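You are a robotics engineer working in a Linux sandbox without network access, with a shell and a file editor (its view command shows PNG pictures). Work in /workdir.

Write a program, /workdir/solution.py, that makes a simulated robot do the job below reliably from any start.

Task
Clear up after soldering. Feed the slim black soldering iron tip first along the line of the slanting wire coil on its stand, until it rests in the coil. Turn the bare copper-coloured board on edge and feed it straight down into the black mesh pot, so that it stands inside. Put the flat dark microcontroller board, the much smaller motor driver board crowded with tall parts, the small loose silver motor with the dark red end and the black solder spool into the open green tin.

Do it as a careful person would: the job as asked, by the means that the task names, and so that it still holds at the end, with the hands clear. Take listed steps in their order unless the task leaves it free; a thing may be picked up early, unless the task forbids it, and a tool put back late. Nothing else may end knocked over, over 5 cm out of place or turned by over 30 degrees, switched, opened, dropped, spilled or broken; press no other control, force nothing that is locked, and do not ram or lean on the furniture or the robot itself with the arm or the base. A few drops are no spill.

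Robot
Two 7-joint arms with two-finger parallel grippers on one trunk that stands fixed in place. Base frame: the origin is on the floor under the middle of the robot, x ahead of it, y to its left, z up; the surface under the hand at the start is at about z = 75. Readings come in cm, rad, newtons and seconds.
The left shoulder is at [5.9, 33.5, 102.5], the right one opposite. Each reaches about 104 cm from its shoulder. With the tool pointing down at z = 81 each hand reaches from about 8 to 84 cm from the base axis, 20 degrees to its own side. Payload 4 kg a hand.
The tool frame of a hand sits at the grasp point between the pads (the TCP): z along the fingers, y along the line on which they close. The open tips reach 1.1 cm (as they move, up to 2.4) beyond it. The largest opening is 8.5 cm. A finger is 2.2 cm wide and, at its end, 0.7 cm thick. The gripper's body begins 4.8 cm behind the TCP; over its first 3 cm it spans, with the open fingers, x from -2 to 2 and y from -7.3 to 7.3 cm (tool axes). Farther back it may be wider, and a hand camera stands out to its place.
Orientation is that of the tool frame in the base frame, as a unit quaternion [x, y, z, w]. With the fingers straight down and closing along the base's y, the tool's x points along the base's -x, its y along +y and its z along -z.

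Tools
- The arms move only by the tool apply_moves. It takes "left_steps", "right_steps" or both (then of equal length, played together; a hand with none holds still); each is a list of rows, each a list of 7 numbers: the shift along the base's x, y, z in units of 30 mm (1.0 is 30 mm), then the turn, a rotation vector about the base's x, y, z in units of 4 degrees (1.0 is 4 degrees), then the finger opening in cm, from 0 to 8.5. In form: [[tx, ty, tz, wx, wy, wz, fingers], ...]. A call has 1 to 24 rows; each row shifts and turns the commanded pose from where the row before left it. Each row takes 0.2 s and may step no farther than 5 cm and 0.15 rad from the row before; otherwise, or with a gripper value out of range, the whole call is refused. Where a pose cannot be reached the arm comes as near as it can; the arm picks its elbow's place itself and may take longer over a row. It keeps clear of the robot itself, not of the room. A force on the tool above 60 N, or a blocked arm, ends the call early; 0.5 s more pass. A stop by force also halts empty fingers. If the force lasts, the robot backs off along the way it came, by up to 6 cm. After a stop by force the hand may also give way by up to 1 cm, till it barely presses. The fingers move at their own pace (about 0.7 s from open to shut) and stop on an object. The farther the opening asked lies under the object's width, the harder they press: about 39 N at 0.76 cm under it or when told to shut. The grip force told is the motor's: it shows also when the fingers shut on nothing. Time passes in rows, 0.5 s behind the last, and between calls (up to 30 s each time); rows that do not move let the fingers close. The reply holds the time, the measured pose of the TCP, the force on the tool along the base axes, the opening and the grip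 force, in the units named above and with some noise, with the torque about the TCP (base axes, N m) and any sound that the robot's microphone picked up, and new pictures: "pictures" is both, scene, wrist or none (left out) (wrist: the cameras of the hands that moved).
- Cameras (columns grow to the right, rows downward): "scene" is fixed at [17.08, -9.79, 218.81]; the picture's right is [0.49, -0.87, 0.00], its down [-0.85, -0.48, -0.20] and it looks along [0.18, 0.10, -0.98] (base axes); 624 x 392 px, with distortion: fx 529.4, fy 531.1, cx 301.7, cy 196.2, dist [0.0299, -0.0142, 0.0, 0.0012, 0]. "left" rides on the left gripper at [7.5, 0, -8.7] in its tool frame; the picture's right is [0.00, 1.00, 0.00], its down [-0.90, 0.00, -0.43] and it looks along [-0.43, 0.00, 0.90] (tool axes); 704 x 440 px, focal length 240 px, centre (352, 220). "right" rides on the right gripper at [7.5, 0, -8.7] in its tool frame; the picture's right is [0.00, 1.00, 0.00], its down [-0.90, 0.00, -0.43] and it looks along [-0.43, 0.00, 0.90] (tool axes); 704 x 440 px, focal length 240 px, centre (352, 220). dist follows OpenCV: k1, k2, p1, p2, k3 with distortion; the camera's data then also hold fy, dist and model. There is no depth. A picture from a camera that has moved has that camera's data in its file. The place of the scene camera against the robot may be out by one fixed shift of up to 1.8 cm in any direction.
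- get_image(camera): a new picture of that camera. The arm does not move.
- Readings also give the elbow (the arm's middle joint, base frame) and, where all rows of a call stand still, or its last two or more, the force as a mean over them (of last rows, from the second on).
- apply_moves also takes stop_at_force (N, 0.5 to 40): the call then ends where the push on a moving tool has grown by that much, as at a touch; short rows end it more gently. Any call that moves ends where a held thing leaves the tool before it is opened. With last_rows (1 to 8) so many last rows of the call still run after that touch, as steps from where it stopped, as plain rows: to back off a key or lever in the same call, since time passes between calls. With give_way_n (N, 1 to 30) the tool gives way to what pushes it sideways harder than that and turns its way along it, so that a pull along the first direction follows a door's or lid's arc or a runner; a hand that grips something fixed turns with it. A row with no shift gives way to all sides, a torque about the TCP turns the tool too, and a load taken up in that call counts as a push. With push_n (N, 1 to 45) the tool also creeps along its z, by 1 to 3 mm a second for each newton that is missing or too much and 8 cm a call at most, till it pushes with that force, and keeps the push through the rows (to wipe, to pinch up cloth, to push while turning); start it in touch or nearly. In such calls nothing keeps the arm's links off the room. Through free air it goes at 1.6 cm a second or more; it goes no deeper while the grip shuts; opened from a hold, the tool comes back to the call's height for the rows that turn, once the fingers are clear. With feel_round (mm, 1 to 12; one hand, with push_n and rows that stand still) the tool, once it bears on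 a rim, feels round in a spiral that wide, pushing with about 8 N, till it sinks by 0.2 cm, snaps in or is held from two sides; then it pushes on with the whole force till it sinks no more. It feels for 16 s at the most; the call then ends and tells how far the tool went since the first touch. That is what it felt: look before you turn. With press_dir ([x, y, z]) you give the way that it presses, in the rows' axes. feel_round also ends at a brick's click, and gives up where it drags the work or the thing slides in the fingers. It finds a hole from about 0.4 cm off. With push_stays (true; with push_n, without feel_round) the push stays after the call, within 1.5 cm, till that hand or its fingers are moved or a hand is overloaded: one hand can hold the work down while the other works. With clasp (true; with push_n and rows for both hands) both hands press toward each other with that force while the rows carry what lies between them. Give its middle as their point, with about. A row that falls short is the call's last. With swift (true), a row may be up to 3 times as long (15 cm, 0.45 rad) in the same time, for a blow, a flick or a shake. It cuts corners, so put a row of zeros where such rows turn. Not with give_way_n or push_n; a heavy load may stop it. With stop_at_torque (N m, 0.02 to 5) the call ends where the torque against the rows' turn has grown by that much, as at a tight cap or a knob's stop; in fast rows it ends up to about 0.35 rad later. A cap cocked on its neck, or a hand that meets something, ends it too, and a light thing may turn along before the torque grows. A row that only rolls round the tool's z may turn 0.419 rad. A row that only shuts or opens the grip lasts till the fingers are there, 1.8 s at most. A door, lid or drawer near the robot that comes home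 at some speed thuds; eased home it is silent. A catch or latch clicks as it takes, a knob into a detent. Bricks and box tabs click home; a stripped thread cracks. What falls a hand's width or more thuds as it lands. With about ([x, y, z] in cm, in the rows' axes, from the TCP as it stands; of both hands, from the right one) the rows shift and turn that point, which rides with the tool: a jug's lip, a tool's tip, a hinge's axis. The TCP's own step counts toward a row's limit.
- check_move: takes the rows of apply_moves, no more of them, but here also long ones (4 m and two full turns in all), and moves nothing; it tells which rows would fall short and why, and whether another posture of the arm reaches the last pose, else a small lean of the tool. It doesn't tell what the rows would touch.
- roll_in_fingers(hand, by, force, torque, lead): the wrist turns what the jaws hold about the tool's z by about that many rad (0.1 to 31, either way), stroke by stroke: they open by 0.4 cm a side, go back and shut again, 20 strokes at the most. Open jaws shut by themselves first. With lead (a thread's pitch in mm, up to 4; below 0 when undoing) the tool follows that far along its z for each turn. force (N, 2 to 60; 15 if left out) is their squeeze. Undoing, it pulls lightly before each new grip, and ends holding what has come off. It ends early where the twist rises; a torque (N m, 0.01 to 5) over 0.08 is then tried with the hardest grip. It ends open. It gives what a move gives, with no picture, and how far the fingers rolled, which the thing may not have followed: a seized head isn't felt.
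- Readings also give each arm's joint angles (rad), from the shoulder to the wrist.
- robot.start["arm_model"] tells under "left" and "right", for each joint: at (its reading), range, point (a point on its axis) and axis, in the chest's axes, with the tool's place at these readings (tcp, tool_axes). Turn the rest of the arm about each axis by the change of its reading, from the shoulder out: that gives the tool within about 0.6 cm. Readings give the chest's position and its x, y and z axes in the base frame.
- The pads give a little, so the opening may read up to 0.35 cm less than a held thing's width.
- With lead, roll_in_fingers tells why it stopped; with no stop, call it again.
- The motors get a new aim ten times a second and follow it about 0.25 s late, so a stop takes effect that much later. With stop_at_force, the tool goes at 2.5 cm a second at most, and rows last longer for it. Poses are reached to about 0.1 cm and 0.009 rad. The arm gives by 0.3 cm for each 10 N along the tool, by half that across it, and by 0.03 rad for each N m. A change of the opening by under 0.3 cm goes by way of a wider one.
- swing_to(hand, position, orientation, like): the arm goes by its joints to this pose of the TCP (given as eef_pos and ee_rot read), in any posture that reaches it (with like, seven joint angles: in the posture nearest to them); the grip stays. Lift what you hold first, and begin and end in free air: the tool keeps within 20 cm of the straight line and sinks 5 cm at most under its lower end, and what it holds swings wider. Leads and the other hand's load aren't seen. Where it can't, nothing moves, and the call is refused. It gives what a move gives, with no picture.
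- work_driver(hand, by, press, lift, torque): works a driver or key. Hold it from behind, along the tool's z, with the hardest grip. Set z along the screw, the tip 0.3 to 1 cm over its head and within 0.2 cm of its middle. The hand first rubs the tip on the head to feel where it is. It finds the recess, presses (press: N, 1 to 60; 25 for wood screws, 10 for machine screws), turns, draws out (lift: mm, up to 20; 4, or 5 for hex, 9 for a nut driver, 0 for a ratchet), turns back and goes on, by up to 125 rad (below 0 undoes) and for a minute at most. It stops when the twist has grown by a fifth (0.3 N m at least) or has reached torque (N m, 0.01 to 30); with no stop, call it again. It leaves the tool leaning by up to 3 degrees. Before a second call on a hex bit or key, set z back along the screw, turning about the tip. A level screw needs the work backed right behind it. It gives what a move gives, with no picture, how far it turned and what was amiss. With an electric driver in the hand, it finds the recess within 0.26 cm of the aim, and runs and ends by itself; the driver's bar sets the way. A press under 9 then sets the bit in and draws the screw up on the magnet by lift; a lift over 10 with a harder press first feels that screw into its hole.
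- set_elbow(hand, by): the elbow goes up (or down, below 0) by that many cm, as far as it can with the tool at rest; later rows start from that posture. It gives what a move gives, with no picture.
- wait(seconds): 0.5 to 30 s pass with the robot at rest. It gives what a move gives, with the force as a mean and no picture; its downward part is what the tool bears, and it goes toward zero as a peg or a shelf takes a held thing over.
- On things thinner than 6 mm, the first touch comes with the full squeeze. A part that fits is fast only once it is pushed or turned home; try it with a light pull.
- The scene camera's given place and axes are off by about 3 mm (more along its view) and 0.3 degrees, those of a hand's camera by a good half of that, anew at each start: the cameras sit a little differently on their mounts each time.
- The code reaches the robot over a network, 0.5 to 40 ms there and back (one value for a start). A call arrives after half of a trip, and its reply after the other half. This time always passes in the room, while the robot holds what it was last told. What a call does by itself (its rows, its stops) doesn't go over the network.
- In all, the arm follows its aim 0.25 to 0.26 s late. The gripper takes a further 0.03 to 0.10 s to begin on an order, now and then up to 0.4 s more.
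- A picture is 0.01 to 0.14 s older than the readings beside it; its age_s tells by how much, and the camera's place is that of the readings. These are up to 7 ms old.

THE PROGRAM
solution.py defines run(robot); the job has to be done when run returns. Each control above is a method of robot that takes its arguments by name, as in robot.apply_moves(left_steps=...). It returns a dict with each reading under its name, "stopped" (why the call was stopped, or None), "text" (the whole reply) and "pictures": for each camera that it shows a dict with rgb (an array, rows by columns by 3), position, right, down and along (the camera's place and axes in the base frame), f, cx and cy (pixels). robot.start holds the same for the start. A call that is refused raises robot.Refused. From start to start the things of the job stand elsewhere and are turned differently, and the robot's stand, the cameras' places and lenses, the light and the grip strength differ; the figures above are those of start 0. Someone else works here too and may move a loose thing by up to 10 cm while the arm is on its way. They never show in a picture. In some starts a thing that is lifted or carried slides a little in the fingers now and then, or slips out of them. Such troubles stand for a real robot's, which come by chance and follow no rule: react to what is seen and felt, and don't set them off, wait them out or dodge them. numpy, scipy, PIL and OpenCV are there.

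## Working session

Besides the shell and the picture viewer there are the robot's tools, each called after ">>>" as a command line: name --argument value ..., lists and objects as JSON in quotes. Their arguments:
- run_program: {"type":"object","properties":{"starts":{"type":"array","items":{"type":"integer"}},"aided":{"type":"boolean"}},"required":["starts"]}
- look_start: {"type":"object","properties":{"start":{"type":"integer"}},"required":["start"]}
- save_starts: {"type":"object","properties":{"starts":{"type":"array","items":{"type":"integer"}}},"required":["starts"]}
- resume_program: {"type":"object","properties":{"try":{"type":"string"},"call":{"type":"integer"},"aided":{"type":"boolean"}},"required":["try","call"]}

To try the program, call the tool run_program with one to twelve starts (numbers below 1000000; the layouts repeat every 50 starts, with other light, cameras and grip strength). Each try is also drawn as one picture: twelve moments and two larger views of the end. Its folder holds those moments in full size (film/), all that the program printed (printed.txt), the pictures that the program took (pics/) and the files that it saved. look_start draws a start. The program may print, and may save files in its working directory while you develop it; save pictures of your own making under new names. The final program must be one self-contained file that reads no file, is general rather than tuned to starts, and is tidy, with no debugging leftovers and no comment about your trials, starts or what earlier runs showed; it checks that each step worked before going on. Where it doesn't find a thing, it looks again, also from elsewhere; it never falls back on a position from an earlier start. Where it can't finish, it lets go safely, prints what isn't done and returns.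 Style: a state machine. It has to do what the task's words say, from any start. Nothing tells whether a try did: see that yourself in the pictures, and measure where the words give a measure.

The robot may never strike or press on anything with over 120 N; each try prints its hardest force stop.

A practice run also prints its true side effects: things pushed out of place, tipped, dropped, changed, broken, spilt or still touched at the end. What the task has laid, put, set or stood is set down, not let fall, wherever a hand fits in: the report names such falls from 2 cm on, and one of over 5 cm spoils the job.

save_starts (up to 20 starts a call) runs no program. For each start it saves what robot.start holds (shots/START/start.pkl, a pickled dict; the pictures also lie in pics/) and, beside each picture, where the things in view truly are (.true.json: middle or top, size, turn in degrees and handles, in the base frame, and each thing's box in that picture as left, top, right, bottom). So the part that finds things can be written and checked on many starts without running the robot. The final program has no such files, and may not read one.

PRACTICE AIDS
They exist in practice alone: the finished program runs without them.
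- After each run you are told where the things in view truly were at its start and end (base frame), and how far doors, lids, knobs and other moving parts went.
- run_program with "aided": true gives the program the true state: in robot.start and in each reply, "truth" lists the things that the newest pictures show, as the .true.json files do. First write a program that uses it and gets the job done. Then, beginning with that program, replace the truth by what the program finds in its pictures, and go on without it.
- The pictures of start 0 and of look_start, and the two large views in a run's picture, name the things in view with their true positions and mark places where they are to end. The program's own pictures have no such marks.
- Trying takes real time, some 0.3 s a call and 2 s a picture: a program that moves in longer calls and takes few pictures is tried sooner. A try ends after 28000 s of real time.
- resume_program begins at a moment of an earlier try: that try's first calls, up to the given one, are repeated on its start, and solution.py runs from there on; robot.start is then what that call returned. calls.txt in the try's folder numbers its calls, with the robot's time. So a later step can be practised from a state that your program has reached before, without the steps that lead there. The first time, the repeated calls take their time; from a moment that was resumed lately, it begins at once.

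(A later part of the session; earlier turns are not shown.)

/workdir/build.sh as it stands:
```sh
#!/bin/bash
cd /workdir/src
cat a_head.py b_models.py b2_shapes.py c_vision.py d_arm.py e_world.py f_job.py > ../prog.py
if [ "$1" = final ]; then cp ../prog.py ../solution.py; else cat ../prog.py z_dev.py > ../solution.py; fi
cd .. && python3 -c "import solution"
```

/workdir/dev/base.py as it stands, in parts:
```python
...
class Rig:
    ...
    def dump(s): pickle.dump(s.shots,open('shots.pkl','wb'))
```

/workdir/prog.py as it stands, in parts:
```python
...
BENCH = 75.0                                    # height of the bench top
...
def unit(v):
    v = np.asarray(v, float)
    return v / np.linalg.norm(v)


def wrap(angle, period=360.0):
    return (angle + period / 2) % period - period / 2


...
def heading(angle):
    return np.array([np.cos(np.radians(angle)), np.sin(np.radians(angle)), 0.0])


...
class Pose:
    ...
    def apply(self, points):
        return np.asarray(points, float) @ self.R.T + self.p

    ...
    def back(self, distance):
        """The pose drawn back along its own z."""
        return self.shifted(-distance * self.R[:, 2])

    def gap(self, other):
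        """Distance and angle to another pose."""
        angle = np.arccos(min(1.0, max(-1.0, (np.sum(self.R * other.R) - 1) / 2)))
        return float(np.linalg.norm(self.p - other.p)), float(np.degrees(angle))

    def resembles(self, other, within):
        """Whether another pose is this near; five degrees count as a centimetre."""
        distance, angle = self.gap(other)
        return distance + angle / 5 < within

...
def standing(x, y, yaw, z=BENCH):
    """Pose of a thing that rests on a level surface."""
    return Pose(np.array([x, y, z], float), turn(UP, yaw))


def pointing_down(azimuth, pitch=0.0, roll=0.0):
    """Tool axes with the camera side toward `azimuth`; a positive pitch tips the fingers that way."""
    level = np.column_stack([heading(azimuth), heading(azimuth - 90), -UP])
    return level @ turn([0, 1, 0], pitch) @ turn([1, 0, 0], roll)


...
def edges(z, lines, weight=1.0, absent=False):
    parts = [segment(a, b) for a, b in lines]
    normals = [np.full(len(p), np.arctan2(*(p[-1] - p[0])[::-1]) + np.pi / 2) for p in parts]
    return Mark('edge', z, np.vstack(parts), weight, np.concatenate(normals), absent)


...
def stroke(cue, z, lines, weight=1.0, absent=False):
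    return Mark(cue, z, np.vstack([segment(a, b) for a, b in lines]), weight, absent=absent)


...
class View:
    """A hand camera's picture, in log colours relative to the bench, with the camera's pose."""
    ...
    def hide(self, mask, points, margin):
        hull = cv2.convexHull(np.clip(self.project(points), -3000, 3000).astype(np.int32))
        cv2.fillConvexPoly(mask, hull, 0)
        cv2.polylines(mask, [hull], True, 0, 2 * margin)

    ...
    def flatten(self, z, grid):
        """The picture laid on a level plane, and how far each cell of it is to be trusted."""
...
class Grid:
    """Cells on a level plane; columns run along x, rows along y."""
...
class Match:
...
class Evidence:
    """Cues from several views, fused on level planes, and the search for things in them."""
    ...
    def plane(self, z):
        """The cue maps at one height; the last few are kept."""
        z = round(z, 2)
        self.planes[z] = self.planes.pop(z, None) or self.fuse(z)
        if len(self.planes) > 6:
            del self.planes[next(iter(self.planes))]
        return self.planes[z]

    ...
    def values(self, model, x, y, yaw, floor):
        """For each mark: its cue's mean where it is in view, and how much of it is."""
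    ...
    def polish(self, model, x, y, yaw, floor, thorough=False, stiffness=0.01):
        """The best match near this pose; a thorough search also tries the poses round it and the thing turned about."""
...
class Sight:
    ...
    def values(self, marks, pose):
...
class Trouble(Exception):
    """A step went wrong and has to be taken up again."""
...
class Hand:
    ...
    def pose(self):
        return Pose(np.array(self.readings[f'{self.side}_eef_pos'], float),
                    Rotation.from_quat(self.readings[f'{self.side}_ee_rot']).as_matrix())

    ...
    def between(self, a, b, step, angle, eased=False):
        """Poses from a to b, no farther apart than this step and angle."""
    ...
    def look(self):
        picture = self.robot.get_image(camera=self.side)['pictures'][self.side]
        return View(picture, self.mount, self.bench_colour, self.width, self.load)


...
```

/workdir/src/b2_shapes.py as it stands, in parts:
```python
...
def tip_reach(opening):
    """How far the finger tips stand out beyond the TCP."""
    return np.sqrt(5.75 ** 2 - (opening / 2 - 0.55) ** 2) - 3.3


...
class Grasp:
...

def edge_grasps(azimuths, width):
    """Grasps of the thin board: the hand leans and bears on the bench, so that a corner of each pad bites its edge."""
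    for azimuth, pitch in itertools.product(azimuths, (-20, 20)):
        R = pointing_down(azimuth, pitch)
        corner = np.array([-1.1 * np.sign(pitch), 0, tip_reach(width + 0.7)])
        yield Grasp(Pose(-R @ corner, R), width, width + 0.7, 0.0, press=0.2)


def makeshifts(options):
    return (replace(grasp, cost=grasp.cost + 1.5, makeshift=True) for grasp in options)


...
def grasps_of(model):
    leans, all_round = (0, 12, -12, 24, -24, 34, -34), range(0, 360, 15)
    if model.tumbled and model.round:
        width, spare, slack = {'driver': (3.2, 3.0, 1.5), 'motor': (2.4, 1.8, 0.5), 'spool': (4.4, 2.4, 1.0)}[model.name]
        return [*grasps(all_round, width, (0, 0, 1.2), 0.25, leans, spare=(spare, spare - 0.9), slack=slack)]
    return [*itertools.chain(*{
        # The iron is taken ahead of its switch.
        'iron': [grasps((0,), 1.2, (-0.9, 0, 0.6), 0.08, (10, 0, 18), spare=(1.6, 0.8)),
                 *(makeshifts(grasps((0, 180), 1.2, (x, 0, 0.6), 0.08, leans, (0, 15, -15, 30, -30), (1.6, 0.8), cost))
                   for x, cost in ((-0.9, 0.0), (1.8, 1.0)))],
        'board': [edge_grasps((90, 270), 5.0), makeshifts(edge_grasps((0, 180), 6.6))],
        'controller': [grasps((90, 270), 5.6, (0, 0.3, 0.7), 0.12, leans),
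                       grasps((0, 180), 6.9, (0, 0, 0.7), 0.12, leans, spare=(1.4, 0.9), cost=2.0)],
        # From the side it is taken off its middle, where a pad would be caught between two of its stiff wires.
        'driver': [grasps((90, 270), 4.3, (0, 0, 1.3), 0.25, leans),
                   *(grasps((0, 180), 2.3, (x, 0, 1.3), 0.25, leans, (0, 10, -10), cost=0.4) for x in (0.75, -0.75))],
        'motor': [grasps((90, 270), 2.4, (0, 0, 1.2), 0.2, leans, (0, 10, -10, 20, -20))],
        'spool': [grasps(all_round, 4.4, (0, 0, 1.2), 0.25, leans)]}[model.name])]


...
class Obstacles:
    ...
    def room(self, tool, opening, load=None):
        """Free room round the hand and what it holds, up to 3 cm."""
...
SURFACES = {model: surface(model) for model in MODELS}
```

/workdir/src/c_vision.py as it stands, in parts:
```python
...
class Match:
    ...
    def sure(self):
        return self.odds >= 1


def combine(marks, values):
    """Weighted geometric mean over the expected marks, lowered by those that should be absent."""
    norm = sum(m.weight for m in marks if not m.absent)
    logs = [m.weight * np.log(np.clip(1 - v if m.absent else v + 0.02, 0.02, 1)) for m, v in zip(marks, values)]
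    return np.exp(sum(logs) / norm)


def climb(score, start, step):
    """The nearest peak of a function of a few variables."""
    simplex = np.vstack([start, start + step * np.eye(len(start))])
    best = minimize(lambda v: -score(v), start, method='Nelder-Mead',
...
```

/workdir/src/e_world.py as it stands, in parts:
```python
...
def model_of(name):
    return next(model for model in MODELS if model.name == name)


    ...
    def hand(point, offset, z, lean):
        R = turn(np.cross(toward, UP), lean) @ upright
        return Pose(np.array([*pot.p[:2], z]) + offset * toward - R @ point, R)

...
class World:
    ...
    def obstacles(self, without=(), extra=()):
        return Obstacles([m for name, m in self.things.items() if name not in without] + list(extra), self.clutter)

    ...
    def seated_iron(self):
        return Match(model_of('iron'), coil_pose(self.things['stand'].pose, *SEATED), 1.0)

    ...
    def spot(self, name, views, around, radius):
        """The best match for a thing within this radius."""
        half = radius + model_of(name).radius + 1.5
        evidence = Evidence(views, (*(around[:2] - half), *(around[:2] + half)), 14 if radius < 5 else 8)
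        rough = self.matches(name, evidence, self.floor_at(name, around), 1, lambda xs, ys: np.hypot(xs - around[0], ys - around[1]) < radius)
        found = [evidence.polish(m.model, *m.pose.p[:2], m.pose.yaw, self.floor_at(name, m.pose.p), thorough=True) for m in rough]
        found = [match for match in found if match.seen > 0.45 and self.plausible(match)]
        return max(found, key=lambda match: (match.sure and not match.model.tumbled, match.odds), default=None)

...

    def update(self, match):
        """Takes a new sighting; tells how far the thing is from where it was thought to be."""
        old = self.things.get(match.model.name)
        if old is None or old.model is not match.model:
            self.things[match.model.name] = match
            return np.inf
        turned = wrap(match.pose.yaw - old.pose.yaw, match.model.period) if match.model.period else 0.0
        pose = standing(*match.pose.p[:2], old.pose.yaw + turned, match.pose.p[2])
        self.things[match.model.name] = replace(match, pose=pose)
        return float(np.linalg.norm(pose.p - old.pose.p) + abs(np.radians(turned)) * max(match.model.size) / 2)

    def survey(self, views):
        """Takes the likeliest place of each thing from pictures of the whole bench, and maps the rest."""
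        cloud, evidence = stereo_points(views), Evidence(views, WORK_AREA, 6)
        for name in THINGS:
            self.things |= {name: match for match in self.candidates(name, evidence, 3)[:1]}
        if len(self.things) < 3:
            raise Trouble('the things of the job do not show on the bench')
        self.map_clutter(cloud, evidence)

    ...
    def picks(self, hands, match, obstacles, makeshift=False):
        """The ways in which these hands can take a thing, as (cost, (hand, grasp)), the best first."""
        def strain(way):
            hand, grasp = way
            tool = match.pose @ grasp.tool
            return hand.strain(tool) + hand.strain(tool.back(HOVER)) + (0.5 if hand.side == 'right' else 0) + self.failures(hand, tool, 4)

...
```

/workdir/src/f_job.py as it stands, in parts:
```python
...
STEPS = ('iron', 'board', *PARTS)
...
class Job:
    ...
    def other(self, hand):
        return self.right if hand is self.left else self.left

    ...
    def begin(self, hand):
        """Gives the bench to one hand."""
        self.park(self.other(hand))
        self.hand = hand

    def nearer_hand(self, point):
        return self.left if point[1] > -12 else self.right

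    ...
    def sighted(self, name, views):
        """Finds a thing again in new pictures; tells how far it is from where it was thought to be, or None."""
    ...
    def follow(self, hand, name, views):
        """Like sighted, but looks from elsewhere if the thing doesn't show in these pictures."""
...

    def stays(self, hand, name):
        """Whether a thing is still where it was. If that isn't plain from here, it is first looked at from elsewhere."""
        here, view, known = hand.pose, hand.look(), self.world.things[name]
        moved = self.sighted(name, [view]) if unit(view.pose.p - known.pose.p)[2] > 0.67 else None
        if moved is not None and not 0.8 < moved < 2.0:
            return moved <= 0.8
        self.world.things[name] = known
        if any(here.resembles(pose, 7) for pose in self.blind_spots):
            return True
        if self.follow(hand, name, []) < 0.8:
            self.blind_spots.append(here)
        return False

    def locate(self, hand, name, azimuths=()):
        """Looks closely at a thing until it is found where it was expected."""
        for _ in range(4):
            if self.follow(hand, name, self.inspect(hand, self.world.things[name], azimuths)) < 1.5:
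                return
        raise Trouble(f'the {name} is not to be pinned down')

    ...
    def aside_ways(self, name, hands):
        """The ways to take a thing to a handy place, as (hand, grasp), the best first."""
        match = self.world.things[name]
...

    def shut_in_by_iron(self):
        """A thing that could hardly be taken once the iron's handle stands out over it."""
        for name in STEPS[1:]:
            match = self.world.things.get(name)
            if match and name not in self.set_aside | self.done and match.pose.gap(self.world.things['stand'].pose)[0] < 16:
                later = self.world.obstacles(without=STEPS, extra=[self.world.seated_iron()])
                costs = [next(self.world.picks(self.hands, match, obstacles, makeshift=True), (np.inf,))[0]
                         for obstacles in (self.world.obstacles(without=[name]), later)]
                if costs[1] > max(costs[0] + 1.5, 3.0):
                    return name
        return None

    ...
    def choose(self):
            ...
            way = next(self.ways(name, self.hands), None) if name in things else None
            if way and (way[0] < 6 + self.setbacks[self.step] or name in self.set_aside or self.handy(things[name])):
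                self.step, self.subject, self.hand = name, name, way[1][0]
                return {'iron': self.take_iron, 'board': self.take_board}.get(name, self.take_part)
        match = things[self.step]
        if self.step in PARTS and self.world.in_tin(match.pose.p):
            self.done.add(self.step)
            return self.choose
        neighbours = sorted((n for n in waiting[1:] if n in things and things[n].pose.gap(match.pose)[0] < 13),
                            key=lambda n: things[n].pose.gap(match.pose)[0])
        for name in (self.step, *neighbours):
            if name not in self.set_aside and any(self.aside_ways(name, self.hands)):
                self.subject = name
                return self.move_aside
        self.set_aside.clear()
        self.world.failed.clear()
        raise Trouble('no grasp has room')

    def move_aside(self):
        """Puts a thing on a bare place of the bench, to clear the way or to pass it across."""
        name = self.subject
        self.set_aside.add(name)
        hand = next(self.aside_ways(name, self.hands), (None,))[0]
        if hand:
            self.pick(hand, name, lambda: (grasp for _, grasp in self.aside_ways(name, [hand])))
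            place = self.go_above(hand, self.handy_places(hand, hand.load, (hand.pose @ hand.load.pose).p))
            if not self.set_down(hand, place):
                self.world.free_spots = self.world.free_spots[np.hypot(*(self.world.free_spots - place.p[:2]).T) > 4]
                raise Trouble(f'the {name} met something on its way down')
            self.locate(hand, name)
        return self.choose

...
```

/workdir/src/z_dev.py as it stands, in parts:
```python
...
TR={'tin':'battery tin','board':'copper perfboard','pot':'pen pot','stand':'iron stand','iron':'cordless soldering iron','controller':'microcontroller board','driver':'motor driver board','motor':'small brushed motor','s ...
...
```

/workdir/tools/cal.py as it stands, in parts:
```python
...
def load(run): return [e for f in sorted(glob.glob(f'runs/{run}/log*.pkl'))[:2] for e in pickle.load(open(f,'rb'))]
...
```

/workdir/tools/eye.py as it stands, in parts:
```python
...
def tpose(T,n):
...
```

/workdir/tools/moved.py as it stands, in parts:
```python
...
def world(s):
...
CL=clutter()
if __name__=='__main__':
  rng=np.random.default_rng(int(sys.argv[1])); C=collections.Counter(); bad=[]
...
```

```bash
cd /workdir && cat > tools/tmp.py <<'EOF'
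from tools.moved import *
bad=pickle.load(open('/tmp/bad0.pkl','rb'))+pickle.load(open('/tmp/bad20.pkl','rb'))
for s,n,p,yaw,r in bad:
    if r!='NONE': continue
    J=world(s); W=J.world
    for o in STEPS[:STEPS.index(n)]:
        if o=='iron': W.things[o]=W.seated_iron()
        else: del W.things[o]
    m=W.things[n]=Match(model_of(n),standing(*p[:2],yaw),1); O=W.obstacles(without=[n])
    if np.linalg.norm((p-W.things['pot'].pose.p)[:2])<7 and n=='board': continue
    res=[]
    for h in J.hands:
        for g in grasps_of(m.model):
            t=m.pose@g.tool
            st=h.strain(t)+h.strain(t.back(10))
            res.append((np.isfinite(st),min(O.room(t.back(d),g.opening) for d in (0,1.5,3,6)),O.room(t.back(10),g.opening)))
    res=np.array(res); ok=res[res[:,0]>0]
    print(s,n,p[:2].round(1),round(yaw),'reachable',len(ok),'/',len(res),'rooms',ok[np.argsort(-ok[:,1])[:3],1:].round(2).tolist())
EOF
python3 -m tools.tmp | cut -c1-170 | head -30
```

```text
0 motor [41.2 14.3] 5 reachable 220 / 280 rooms [[0.0, 3.0], [0.0, 3.0], [0.0, 3.0]]
5 board [ 46.7 -32.6] 176 reachable 8 / 16 rooms [[0.0, 0.24], [0.0, 0.24], [0.0, 2.7]]
7 controller [82.  10.3] 167 reachable 4 / 112 rooms [[0.0, 3.0], [0.0, 3.0], [0.0, 3.0]]
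7 controller [82.8 12.1] -179 reachable 4 / 112 rooms [[0.0, 3.0], [0.0, 3.0], [0.0, 3.0]]
13 board [ 58.4 -14.1] 167 reachable 11 / 16 rooms [[0.0, 0.0], [0.0, 0.0], [0.0, 3.0]]
14 board [ 71.4 -13.5] -31 reachable 5 / 16 rooms [[0.0, 0.86], [0.0, 0.0], [0.0, 0.0]]
14 board [ 71.2 -13.2] -44 reachable 5 / 16 rooms [[0.0, 0.0], [0.0, 0.0], [0.0, 0.0]]
14 board [ 59.5 -20.5] -42 reachable 8 / 16 rooms [[0.0, 1.28], [0.0, 3.0], [0.0, 0.14]]
17 board [65.8 -9.8] 151 reachable 5 / 16 rooms [[0.0, 2.28], [0.0, 0.42], [0.0, 0.42]]
17 board [66.6 -8.3] 149 reachable 5 / 16 rooms [[0.0, 0.56], [0.0, 0.0], [0.0, 0.0]]
20 board [ 67.9 -46.6] 107 reachable 4 / 16 rooms [[0.0, 0.16], [0.0, 0.16], [0.0, 2.1]]
24 board [ 56.  -12.7] 51 reachable 12 / 16 rooms [[0.0, 2.85], [0.0, 2.62], [0.0, 3.0]]
27 board [ 62.7 -14.7] -114 reachable 7 / 16 rooms [[0.0, 0.28], [0.0, 0.28], [0.0, 0.28]]
35 controller [76.8 11.5] 7 reachable 20 / 112 rooms [[0.0, 3.0], [0.0, 3.0], [0.0, 2.61]]
35 controller [75.9 15.5] 0 reachable 18 / 112 rooms [[0.0, 3.0], [0.0, 3.0], [0.0, 2.62]]
35 controller [77.2 15.8] 22 reachable 26 / 112 rooms [[0.0, 3.0], [0.0, 3.0], [0.0, 3.0]]
36 driver [62.  19.4] 166 reachable 136 / 392 rooms [[0.0, 3.0], [0.0, 3.0], [0.0, 3.0]]
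```

```bash
cd /workdir && cat > /tmp/e2.py <<'EOF'
from tools.ed import *
between('b2_shapes.py', "def edge_grasps(", "def makeshifts", '''def edge_grasps(azimuths, width, offsets=(0,), pitches=(-20, 20)):
    """Grasps of the thin board: the hand leans and bears on the bench, so that a corner of each pad bites its edge."""
    for azimuth, offset, pitch in itertools.product(azimuths, offsets, pitches):
        R = pointing_down(azimuth, pitch)
        corner = np.array([-1.1 * np.sign(pitch), 0, tip_reach(width + 0.7)])
        yield Grasp(Pose(offset * heading(azimuth) - R @ corner, R), width, width + 0.7, abs(offset) + abs(pitch) / 10 - 2, press=0.2)


''')
sub('b2_shapes.py', """        'board': [edge_grasps((90, 270), 5.0), makeshifts(edge_grasps((0, 180), 6.6))],
""", """        'board': [edge_grasps((90, 270), 5.0),
                  *(makeshifts(edge_grasps(azimuths, width, (0, offset, -offset), (-20, 20, -35, 35)))
                    for azimuths, width, offset in (((90, 270), 5.0, 2.2), ((0, 180), 6.6, 1.5)))],
""")
EOF
python3 -c "exec(open('/tmp/e2.py').read())" && ./build.sh && python3 -m tools.tmp | grep board | cut -c1-170 | head -30; sed -n 1,40p tools/coil.py | cut -c1-220; cat tools/eye.py | cut -c1-200
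```

```text
5 board [ 46.7 -32.6] 176 reachable 57 / 104 rooms [[1.81, 3.0], [1.81, 3.0], [1.49, 3.0]]
13 board [ 58.4 -14.1] 167 reachable 65 / 104 rooms [[3.0, 3.0], [1.89, 2.19], [1.8, 3.0]]
14 board [ 71.4 -13.5] -31 reachable 31 / 104 rooms [[1.08, 3.0], [0.0, 0.86], [0.0, 0.84]]
14 board [ 71.2 -13.2] -44 reachable 31 / 104 rooms [[0.19, 2.89], [0.0, 0.0], [0.0, 0.15]]
14 board [ 59.5 -20.5] -42 reachable 44 / 104 rooms [[0.02, 3.0], [0.02, 3.0], [0.02, 3.0]]
17 board [65.8 -9.8] 151 reachable 32 / 104 rooms [[2.56, 3.0], [2.43, 3.0], [0.69, 3.0]]
17 board [66.6 -8.3] 149 reachable 32 / 104 rooms [[0.81, 3.0], [0.81, 3.0], [0.0, 1.33]]
20 board [ 67.9 -46.6] 107 reachable 28 / 104 rooms [[0.69, 3.0], [0.69, 3.0], [0.2, 3.0]]
24 board [ 56.  -12.7] 51 reachable 64 / 104 rooms [[2.85, 3.0], [2.85, 3.0], [1.12, 3.0]]
27 board [ 62.7 -14.7] -114 reachable 39 / 104 rooms [[1.7, 3.0], [0.84, 3.0], [0.07, 1.38]]
from tools.eye import *
import glob,pickle,sys
for d in sorted(sum((glob.glob(p) for p in sys.argv[1:]),[])):
    prev=None
    for f in sorted(glob.glob(d+'/log*.pkl')):
        for s in pickle.load(open(f,'rb')):
            if s['tag']!='aim_iron' or not s['load']: continue
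            T={k:Match(MODELS[v[0]],Pose(v[1],v[2]),1) for k,v in s['things'].items()}
            load=Load(MODELS[s['load'][0]],Pose(*s['load'][1:3]),s['load'][3])
            coil=coil_pose(T['stand'].pose,1.69,-2.42,0)
            if np.linalg.norm((Pose(*s['tool'])@load.pose).p-coil.p)>8: continue
            s['pic']['rgb']=cv2.imdecode(s['pic']['png'],1)
            o=[]
            for mask in (0,1):
                v=View(s['pic'],Pose(*s['mount']),s['colour'],s['width'],load)
                b=T.get('board')
                if mask and b and v.pose.local(b.pose.p)[2]>6: v.hide(v.past_fingers,b.pose.apply(corners(bounds(b.model))),4)
                sight=Sight(v,coil.p); sh,sc=sight.shift(COIL_MARKS,sight.facing(coil)); o.append(f'{sh[:2].round(2)} {sc:.2f}')
            t=s['truth'][TR['stand']]['centre']
            print(d[5:],s['n'],*o,'true',(np.array(t[:2])-T['stand'].pose.p[:2]).round(2))
import numpy as np,time,sys,os,pickle
from tools.dat import *
from prog import *
TR={'tin':'battery tin','board':'copper perfboard','pot':'pen pot','stand':'iron stand','iron':'cordless soldering iron','controller':'microcontroller board','driver':'motor driver board','motor':'sma
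def tpose(T,n):
    t=T[TR[n]]; return t['centre'][0],t['centre'][1],t['yaw']+(90 if n=='iron' else 0)
def err(m,T):
    x,y,a=tpose(T,m.model.name); return np.hypot(m.pose.p[0]-x,m.pose.p[1]-y),(wrap(m.pose.yaw-a,m.model.period) if m.model.period else 0)
I=Pose(np.zeros(3))
np.set_printoptions(precision=2,suppress=True,linewidth=200)
def load_in(s): return s['load'] and Load(MODELS[s['load'][0]],Pose(*s['load'][1:3]),s['load'][3])
def view(s,L):
    last=[x for x in L if x['cam']==s['cam']][-1]
    return View(s['pic'],Pose(*last['mount']),last['colour'],s['width'],load_in(s))
_log=log
def log(run):
    L=_log(run)
    if 'mount' not in L[0]:
        for cam in ('left','right'):
            M=[s for s in L if s['cam']==cam]
            for s in M: s['width']=float(np.clip(s['rd'][cam+'_grip_width'],0,8.5)); s['load']=None; s['mount']=(np.zeros(3),np.eye(3))
            col=bench_colour([View(s['pic'],I,np.full(3,40.),s['width']) for s in M if s['tag']=='survey'])
            for s in M: s['colour']=col
    return L
```

```bash
cd /workdir && cat > tools/tmp.py <<'EOF'
from tools.eye import *
import glob
L=sum((pickle.load(open(f,'rb')) for f in sorted(glob.glob('runs/043_start130/log*.pkl'))[:3]),[])
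print([s['n'] for s in L if 110<s['n']<140])
def V(n,mask):
    s=[s for s in L if s['n']==n][0]; p=dict(s['pic']); p['rgb']=cv2.imdecode(p['png'],1)
    v=View(p,Pose(*s['mount']),s['colour'],s['width'])
    if mask:
        t=s['things']['pot']; v.hide(v.free,Pose(t[1],t[2]).apply(SURFACES[model_of('pot')]),mask)
    return v
for ns in ([115],[119,122],[132,135],[138]):
  for mask in (0,2,5):
    try: vs=[V(n,mask) for n in ns]
    except IndexError: print(ns,'missing'); break
    E=Evidence(vs,(38,-19,58,0),14); o=''
    for yaw in (-12,168):
        m=E.polish(model_of('iron'),48.3,-9.5,yaw,BENCH); o+=f' | {m.score:.2f} seen {m.seen:.2f} {m.pose.p[:2]} {m.pose.yaw:.0f}'
        if yaw==-12: vals=np.array(E.values(m.model,*m.pose.p[:2],m.pose.yaw,BENCH)[0]).round(1)
    print(ns,mask,o,vals)
EOF
python3 -m tools.tmp | cut -c1-190 | head -30
```

```text
[112, 115, 119, 122, 125, 127, 129, 132, 135, 138]
[115] 0  | 0.32 seen 0.94 [48.27 -9.44] -11 | 0.36 seen 0.95 [48.28 -9.44] 170 [ 0.6  0.9  0.9 -0.3  0.3  1.   1.   0.6 -0.2 -0.1 -0.   0.   0.5  0. ]
[115] 2  | 0.45 seen 0.85 [48.38 -9.24] -13 | 0.36 seen 0.91 [48.29 -9.44] 170 [ 0.8  0.9  0.8 -0.4  0.4  0.8  0.9  0.4 -0.2 -0.1 -0.1  0.   0.1  0. ]
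[115] 5  | 0.44 seen 0.83 [48.38 -9.24] -13 | 0.35 seen 0.87 [48.27 -9.58] 169 [ 0.8  0.9  0.8 -0.4  0.4  0.8  0.9  0.4 -0.2 -0.1 -0.1  0.   0.1  0. ]
[119, 122] 0  | 0.34 seen 0.97 [48.25 -9.39] -12 | 0.36 seen 0.98 [48.3  -9.51] 170 [ 0.7  0.8  1.  -0.2  0.4  1.   1.   0.6 -0.2 -0.  -0.1  0.   0.5  0. ]
[119, 122] 2  | 0.42 seen 0.88 [48.27 -9.36] -11 | 0.36 seen 0.94 [48.31 -9.51] 170 [ 0.8  0.8  0.8 -0.3  0.4  0.8  0.9  0.5 -0.3 -0.  -0.1  0.   0.2  0. ]
[119, 122] 5  | 0.42 seen 0.82 [48.25 -9.35] -11 | 0.36 seen 0.89 [48.26 -9.58] 169 [ 0.8  0.8  0.9 -0.3  0.4  0.7  0.9  0.5 -0.3 -0.  -0.1  0.   0.2  0. ]
[132, 135] 0  | 0.41 seen 0.98 [48.21 -9.4 ] -12 | 0.36 seen 0.98 [48.4  -9.53] 169 [ 0.6  0.7  0.8  0.   0.3  0.6  1.   0.3  0.1 -0.1  0.   0.   0.2  0. ]
[132, 135] 2  | 0.70 seen 0.87 [48.21 -9.39] -12 | 0.39 seen 0.94 [48.31 -9.47] 170 [ 0.7  0.8  0.9  0.4  0.3  1.   1.   0.2 -0.3 -0.1  0.1  0.   0.   0. ]
[132, 135] 5  | 0.71 seen 0.77 [48.2  -9.38] -12 | 0.40 seen 0.92 [48.24 -9.48] 169 [ 0.7  0.8  0.9  0.4  0.4  0.9  1.   0.3 -0.3 -0.1  0.1  0.   0.   0. ]
[138] 0  | 0.42 seen 0.97 [48.21 -9.43] -12 | 0.43 seen 0.97 [48.29 -9.49] 169 [ 0.4  0.8  0.8 -0.1  0.4  0.9  1.   0.3 -0.1 -0.   0.1  0.   0.1  0. ]
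[138] 2  | 0.65 seen 0.85 [48.26 -9.39] -12 | 0.46 seen 0.90 [48.28 -9.48] 169 [ 0.6  0.8  0.9  0.2  0.4  1.   1.   0.3 -0.2 -0.  -0.   0.   0.1  0. ]
[138] 5  | 0.49 seen 0.69 [48.22 -9.36] -11 | 0.46 seen 0.83 [48.26 -9.48] 169 [ 0.6  0.8  0.9  0.1  0.4  0.2  1.   0.2 -0.2 -0.   0.   0.   0.   0. ]
```

```bash
cd /workdir && cat > tools/tmp.py <<'EOF'
from tools.eye import *
import glob
L=sum((pickle.load(open(f,'rb')) for f in sorted(glob.glob('runs/043_start130/log*.pkl'))[:3]),[])
out=[]
for n in (112,115,119,122,135,138):
    s=[s for s in L if s['n']==n][0]; p=dict(s['pic']); p['rgb']=cv2.imdecode(p['png'],1)
    v=View(p,Pose(*s['mount']),s['colour'],s['width'])
    t=s['things']['pot']; v.hide(v.free,Pose(t[1],t[2]).apply(SURFACES[model_of('pot')]),2)
    c=(43.8,-3.8) if n==112 else (48.3,-9.5)
    g=Grid(c[0]-9,c[1]-5,c[0]+9,c[1]+5,30); im,tr=v.flatten(75.65,g)
    im=np.clip((im+0.9)*110,0,255).astype(np.uint8); im[tr==0]=im[tr==0]//2+np.array([0,0,100],np.uint8)
    out.append(im[::-1,:,::-1])
cv2.imwrite('v/t.png',np.vstack([np.hstack(out[:2]),np.hstack(out[2:4]),np.hstack(out[4:])]))
EOF
python3 -m tools.tmp | cut -c1-190 | head -30
```

```text
(no output)
```

View /workdir/v/t.png

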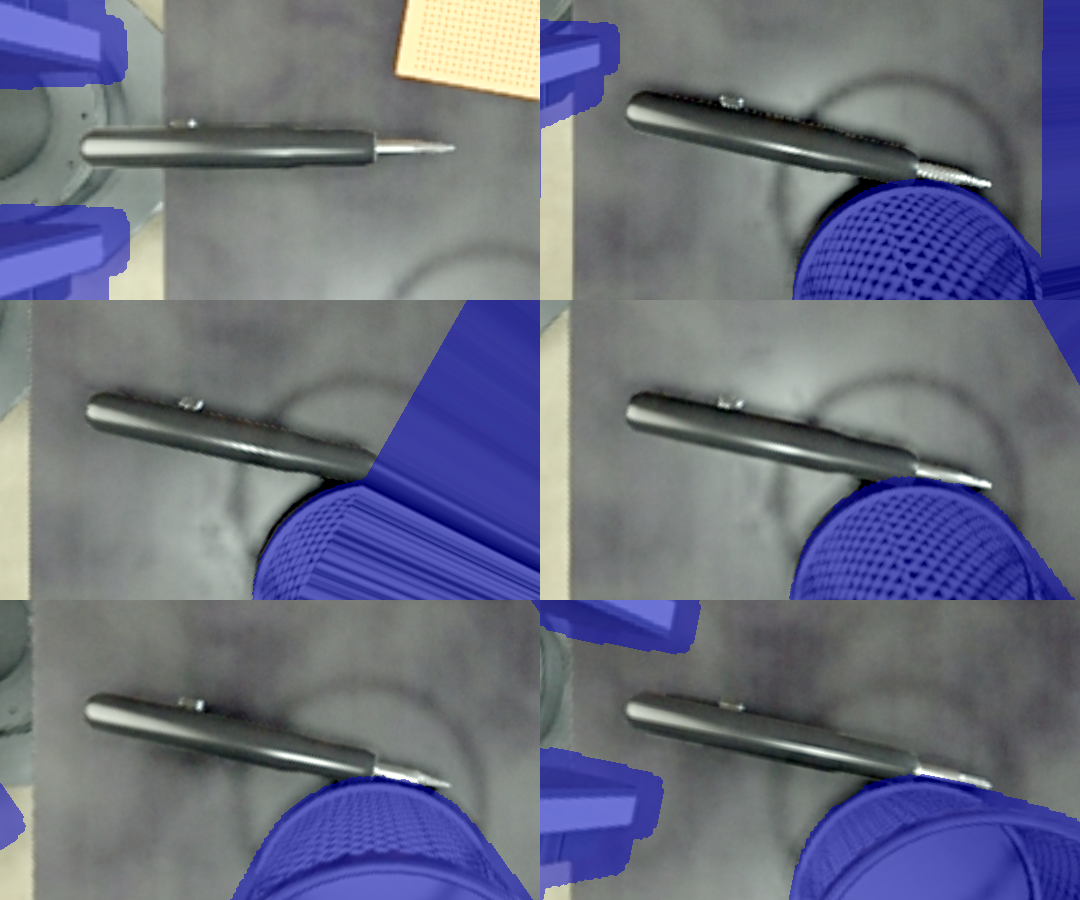

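```bash
cd /workdir && ls -d runs/*/log00.pkl | wc -l; ls -d runs/*/log00.pkl | sed 's/_start.*//' | uniq -c; cat > tools/flip.py <<'EOF'
# cache evidence planes of single views of the lying iron
from tools.eye import *
import glob
out=[]
for d in sorted(glob.glob('runs/0[34]*')):
    fs=sorted(glob.glob(d+'/log*.pkl'))[1:3]
    for f in fs:
        for s in pickle.load(open(f,'rb')):
            t=s['truth'].get(TR['iron'])
            if s['tag']!='take_iron' or s['load'] or not t or abs(t['centre'][2]-75.6)>0.15 or 'mount' not in s: continue
            p=dict(s['pic']); x,y,a=tpose(s['truth'],'iron')
            d3=np.array(p['position'])-(x,y,75.6)
            if np.linalg.norm(d3)>26 or unit(d3)[2]<0.67: continue
            p['rgb']=cv2.imdecode(p['png'],1); v=View(p,Pose(*s['mount']),s['colour'],s['width'])
            t=s['things']['pot']; v.hide(v.free,Pose(t[1],t[2]).apply(SURFACES[model_of('pot')]),2)
            E=Evidence([v],(x-9,y-5,x+9,y+5),14); pl=E.plane(75.65)
            if np.mean(E.values(model_of('iron'),x,y,a,75.)[1])<0.75: continue
            out.append((d[5:],s['n'],(x,y,a),{k:pl[k].astype(np.float16) for k in ('edge','edge45','busy','white','dark','coloured','seen')}))
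print(len(out)); pickle.dump(out,open('/tmp/flip.pkl','wb'))
EOF
timeout 560 python3 -m tools.flip | cut -c1-150 | head
```

```text
101
      2 runs/015
      1 runs/016
      1 runs/017
      1 runs/018
      1 runs/019
      1 runs/020
      1 runs/021
      1 runs/022
      1 runs/023
      1 runs/024
      1 runs/025
      4 runs/026
      6 runs/027
      3 runs/032
      6 runs/033
      6 runs/035
      6 runs/036
      6 runs/037
     10 runs/038
     10 runs/039
     10 runs/040
     10 runs/042
     12 runs/043
199
```

```bash
cd /workdir && cat > tools/flip2.py <<'EOF'
from tools.eye import *
D=pickle.load(open('/tmp/flip.pkl','rb')); M=model_of('iron'); m=list(M.marks)
V={'now':m,
 'split':m[:5]+[stroke('white',0.65,[((3.7,0),(4.7,0))],0.5),stroke('white',0.65,[((4.8,0),(6.0,0))],0.3)]+m[6:],
 'abs2':m[:7]+[replace(m[7],weight=2)]+m[8:],
 'rear':m[:2]+[edges(0.65,[((-5.8,y),(-3.8,y)) for y in (-0.6,0.6)],1.0)]+m[2:],
 'neck':m[:2]+[edges(0.65,[((3.8,y),(5.0,y*0.75)) for y in (-0.2,0.2)],1.0)]+m[2:],
}
V['split+abs2']=V['split'][:8]+[replace(m[7],weight=2)]+m[8:]
V['rear+abs2']=V['rear'][:8]+[replace(m[7],weight=2)]+m[8:]
if __name__=='__main__':
  for k,marks in V.items():
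    if len(sys.argv)>1 and k not in sys.argv[1:]: continue
    mm=replace(M,marks=tuple(marks)); R=[]
    for run,n,(x,y,a),pl in D:
        E=Evidence([],(x-9,y-5,x+9,y+5),14); E.planes[75.65]={c:v.astype(np.float32) for c,v in pl.items()}
        R.append([E.polish(mm,x,y,a+f,75.).score for f in (0,180)])
    R=np.array(R); r=R[:,1]/R[:,0]; w=np.argsort(-r)[:4]
    print(k,'true',np.percentile(R[:,0],[0,5,50]).round(2),'flip',np.percentile(R[:,1],[50,95,100]).round(2),'ratio',[(D[i][0][-8:],D[i][1],round(r[i],2)) for i in w],flush=True)
EOF
(timeout 560 python3 -m tools.flip2 now split abs2 rear > /tmp/a.txt & timeout 560 python3 -m tools.flip2 neck split+abs2 rear+abs2 > /tmp/b.txt; wait); cat /tmp/a.txt /tmp/b.txt | sed 's/np.float64//g' | cut -c1-220
```

```text
now true [0.08 0.4  0.69] flip [0.35 0.44 0.49] ratio [('start113', 115, (1.98)), ('_start85', 115, (1.48)), ('start118', 196, (1.22)), ('_start56', 137, (1.04))]
split true [0.08 0.41 0.69] flip [0.36 0.44 0.5 ] ratio [('start113', 115, (1.71)), ('_start85', 115, (1.52)), ('start118', 196, (1.22)), ('_start56', 137, (1.04))]
abs2 true [0.08 0.38 0.64] flip [0.33 0.42 0.46] ratio [('start113', 115, (1.88)), ('start118', 196, (1.19)), ('_start56', 137, (1.07)), ('_start56', 134, (1.05))]
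rear true [0.11 0.45 0.72] flip [0.35 0.43 0.49] ratio [('start113', 115, (1.42)), ('_start85', 115, (1.1)), ('start118', 196, (1.05)), ('_start56', 137, (0.88))]
neck true [0.06 0.48 0.73] flip [0.4  0.49 0.55] ratio [('start113', 115, (2.34)), ('_start85', 115, (2.27)), ('start118', 196, (1.18)), ('_start56', 137, (1.0))]
split+abs2 true [0.08 0.39 0.64] flip [0.33 0.43 0.47] ratio [('start113', 115, (1.61)), ('start118', 196, (1.18)), ('_start56', 137, (1.05)), ('_start56', 134, (1.05))]
rear+abs2 true [0.11 0.43 0.68] flip [0.33 0.41 0.47] ratio [('start113', 115, (1.38)), ('start118', 196, (1.08)), ('start104', 124, (0.98)), ('_start56', 137, (0.91))]
```

```bash
cd /workdir && cat > /tmp/e3.py <<'EOF'
from tools.ed import *
sub('c_vision.py', '''        return self.odds >= 1


def combine''', '''        return self.odds >= 1

    def turn_from(self, other):
        return wrap(self.pose.yaw - other.pose.yaw, self.model.period) if self.model.period else 0.0

    def offset(self, other):
        """How far the thing's ends have moved since another match."""
        if self.model is not other.model:
            return np.inf
        return self.pose.gap(other.pose)[0] + abs(np.radians(self.turn_from(other))) * max(self.model.size) / 2


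def combine''')
between('e_world.py', '    def update(self, match):', '    def survey(self, views):', '''    def update(self, match):
        """Takes a new sighting; tells how far the thing is from where it was thought to be."""
        old = self.things[match.model.name]
        if old.model is match.model:
            match = replace(match, pose=standing(*match.pose.p[:2], old.pose.yaw + match.turn_from(old), match.pose.p[2]))
        self.things[match.model.name] = match
        return match.offset(old)

''')
sub('e_world.py', '''        half = radius + model_of(name).radius + 1.5
''', '''        if name != 'pot' and 'pot' in self.things:                          # its mesh would pass for all kinds of marks
            for view in views:
                view.hide(view.free, self.things['pot'].pose.apply(SURFACES[model_of('pot')]), 2)
        half = radius + model_of(name).radius + 1.5
''')
between('f_job.py', '    def stays(self, hand, name):', '    def locate(self', '''    def stays(self, hand, name):
        """Whether a thing is still where it was. If it doesn't seem so from here, it is looked at from elsewhere."""
        things = self.world.things
        here, view, known = hand.pose, hand.look(), things[name]
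        moved = self.sighted(name, [view]) if unit(view.pose.p - known.pose.p)[2] > 0.67 else None
        if moved is not None and moved < 0.8:
            return True
        if things[name].pose.gap(known.pose)[0] < 2.0:
            things[name] = known
            if any(here.resembles(pose, 7) for pose in self.blind_spots):
                return True
        self.follow(hand, name, [])
        if things[name].offset(known) < 0.8:
            self.blind_spots.append(here)
        return False

''')
between('f_job.py', "        neighbours = sorted((n for n in waiting[1:]", "    def move_aside(self):", '''        for name in (self.step, *self.in_the_way(match)):
            if name not in self.set_aside and any(self.aside_ways(name, self.hands)):
                self.subject = name
                return self.move_aside
        self.set_aside.clear()
        self.world.failed.clear()
        self.begin(self.nearer_hand(match.pose.p))
        self.locate(self.hand, self.step, (-50, 10, 70))
        raise Trouble('no grasp has room')

''')
sub('f_job.py', '''    def shut_in_by_iron(self):''', '''    def in_the_way(self, match):
        """The neighbours without which a thing could be taken, the nearest first."""
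        gaps = {name: other.pose.gap(match.pose)[0] for name, other in self.world.things.items() if name in STEPS and name not in self.done}
        near = [name for name in sorted(gaps, key=gaps.get) if gaps[name] < 13]
        helps = any(self.world.picks(self.hands, match, self.world.obstacles(without=near), makeshift=True))
        return [name for name in near if helps and name != match.model.name]

    def shut_in_by_iron(self):''')
EOF
python3 -c "exec(open('/tmp/e3.py').read())" && ./build.sh && grep -n "\.update(" src/[ef]*.py | cut -c1-150
```

```text
src/f_job.py:162:                return self.world.update(match)
src/f_job.py:222:                self.world.update(match)
src/f_job.py:258:                self.world.update(match)
```

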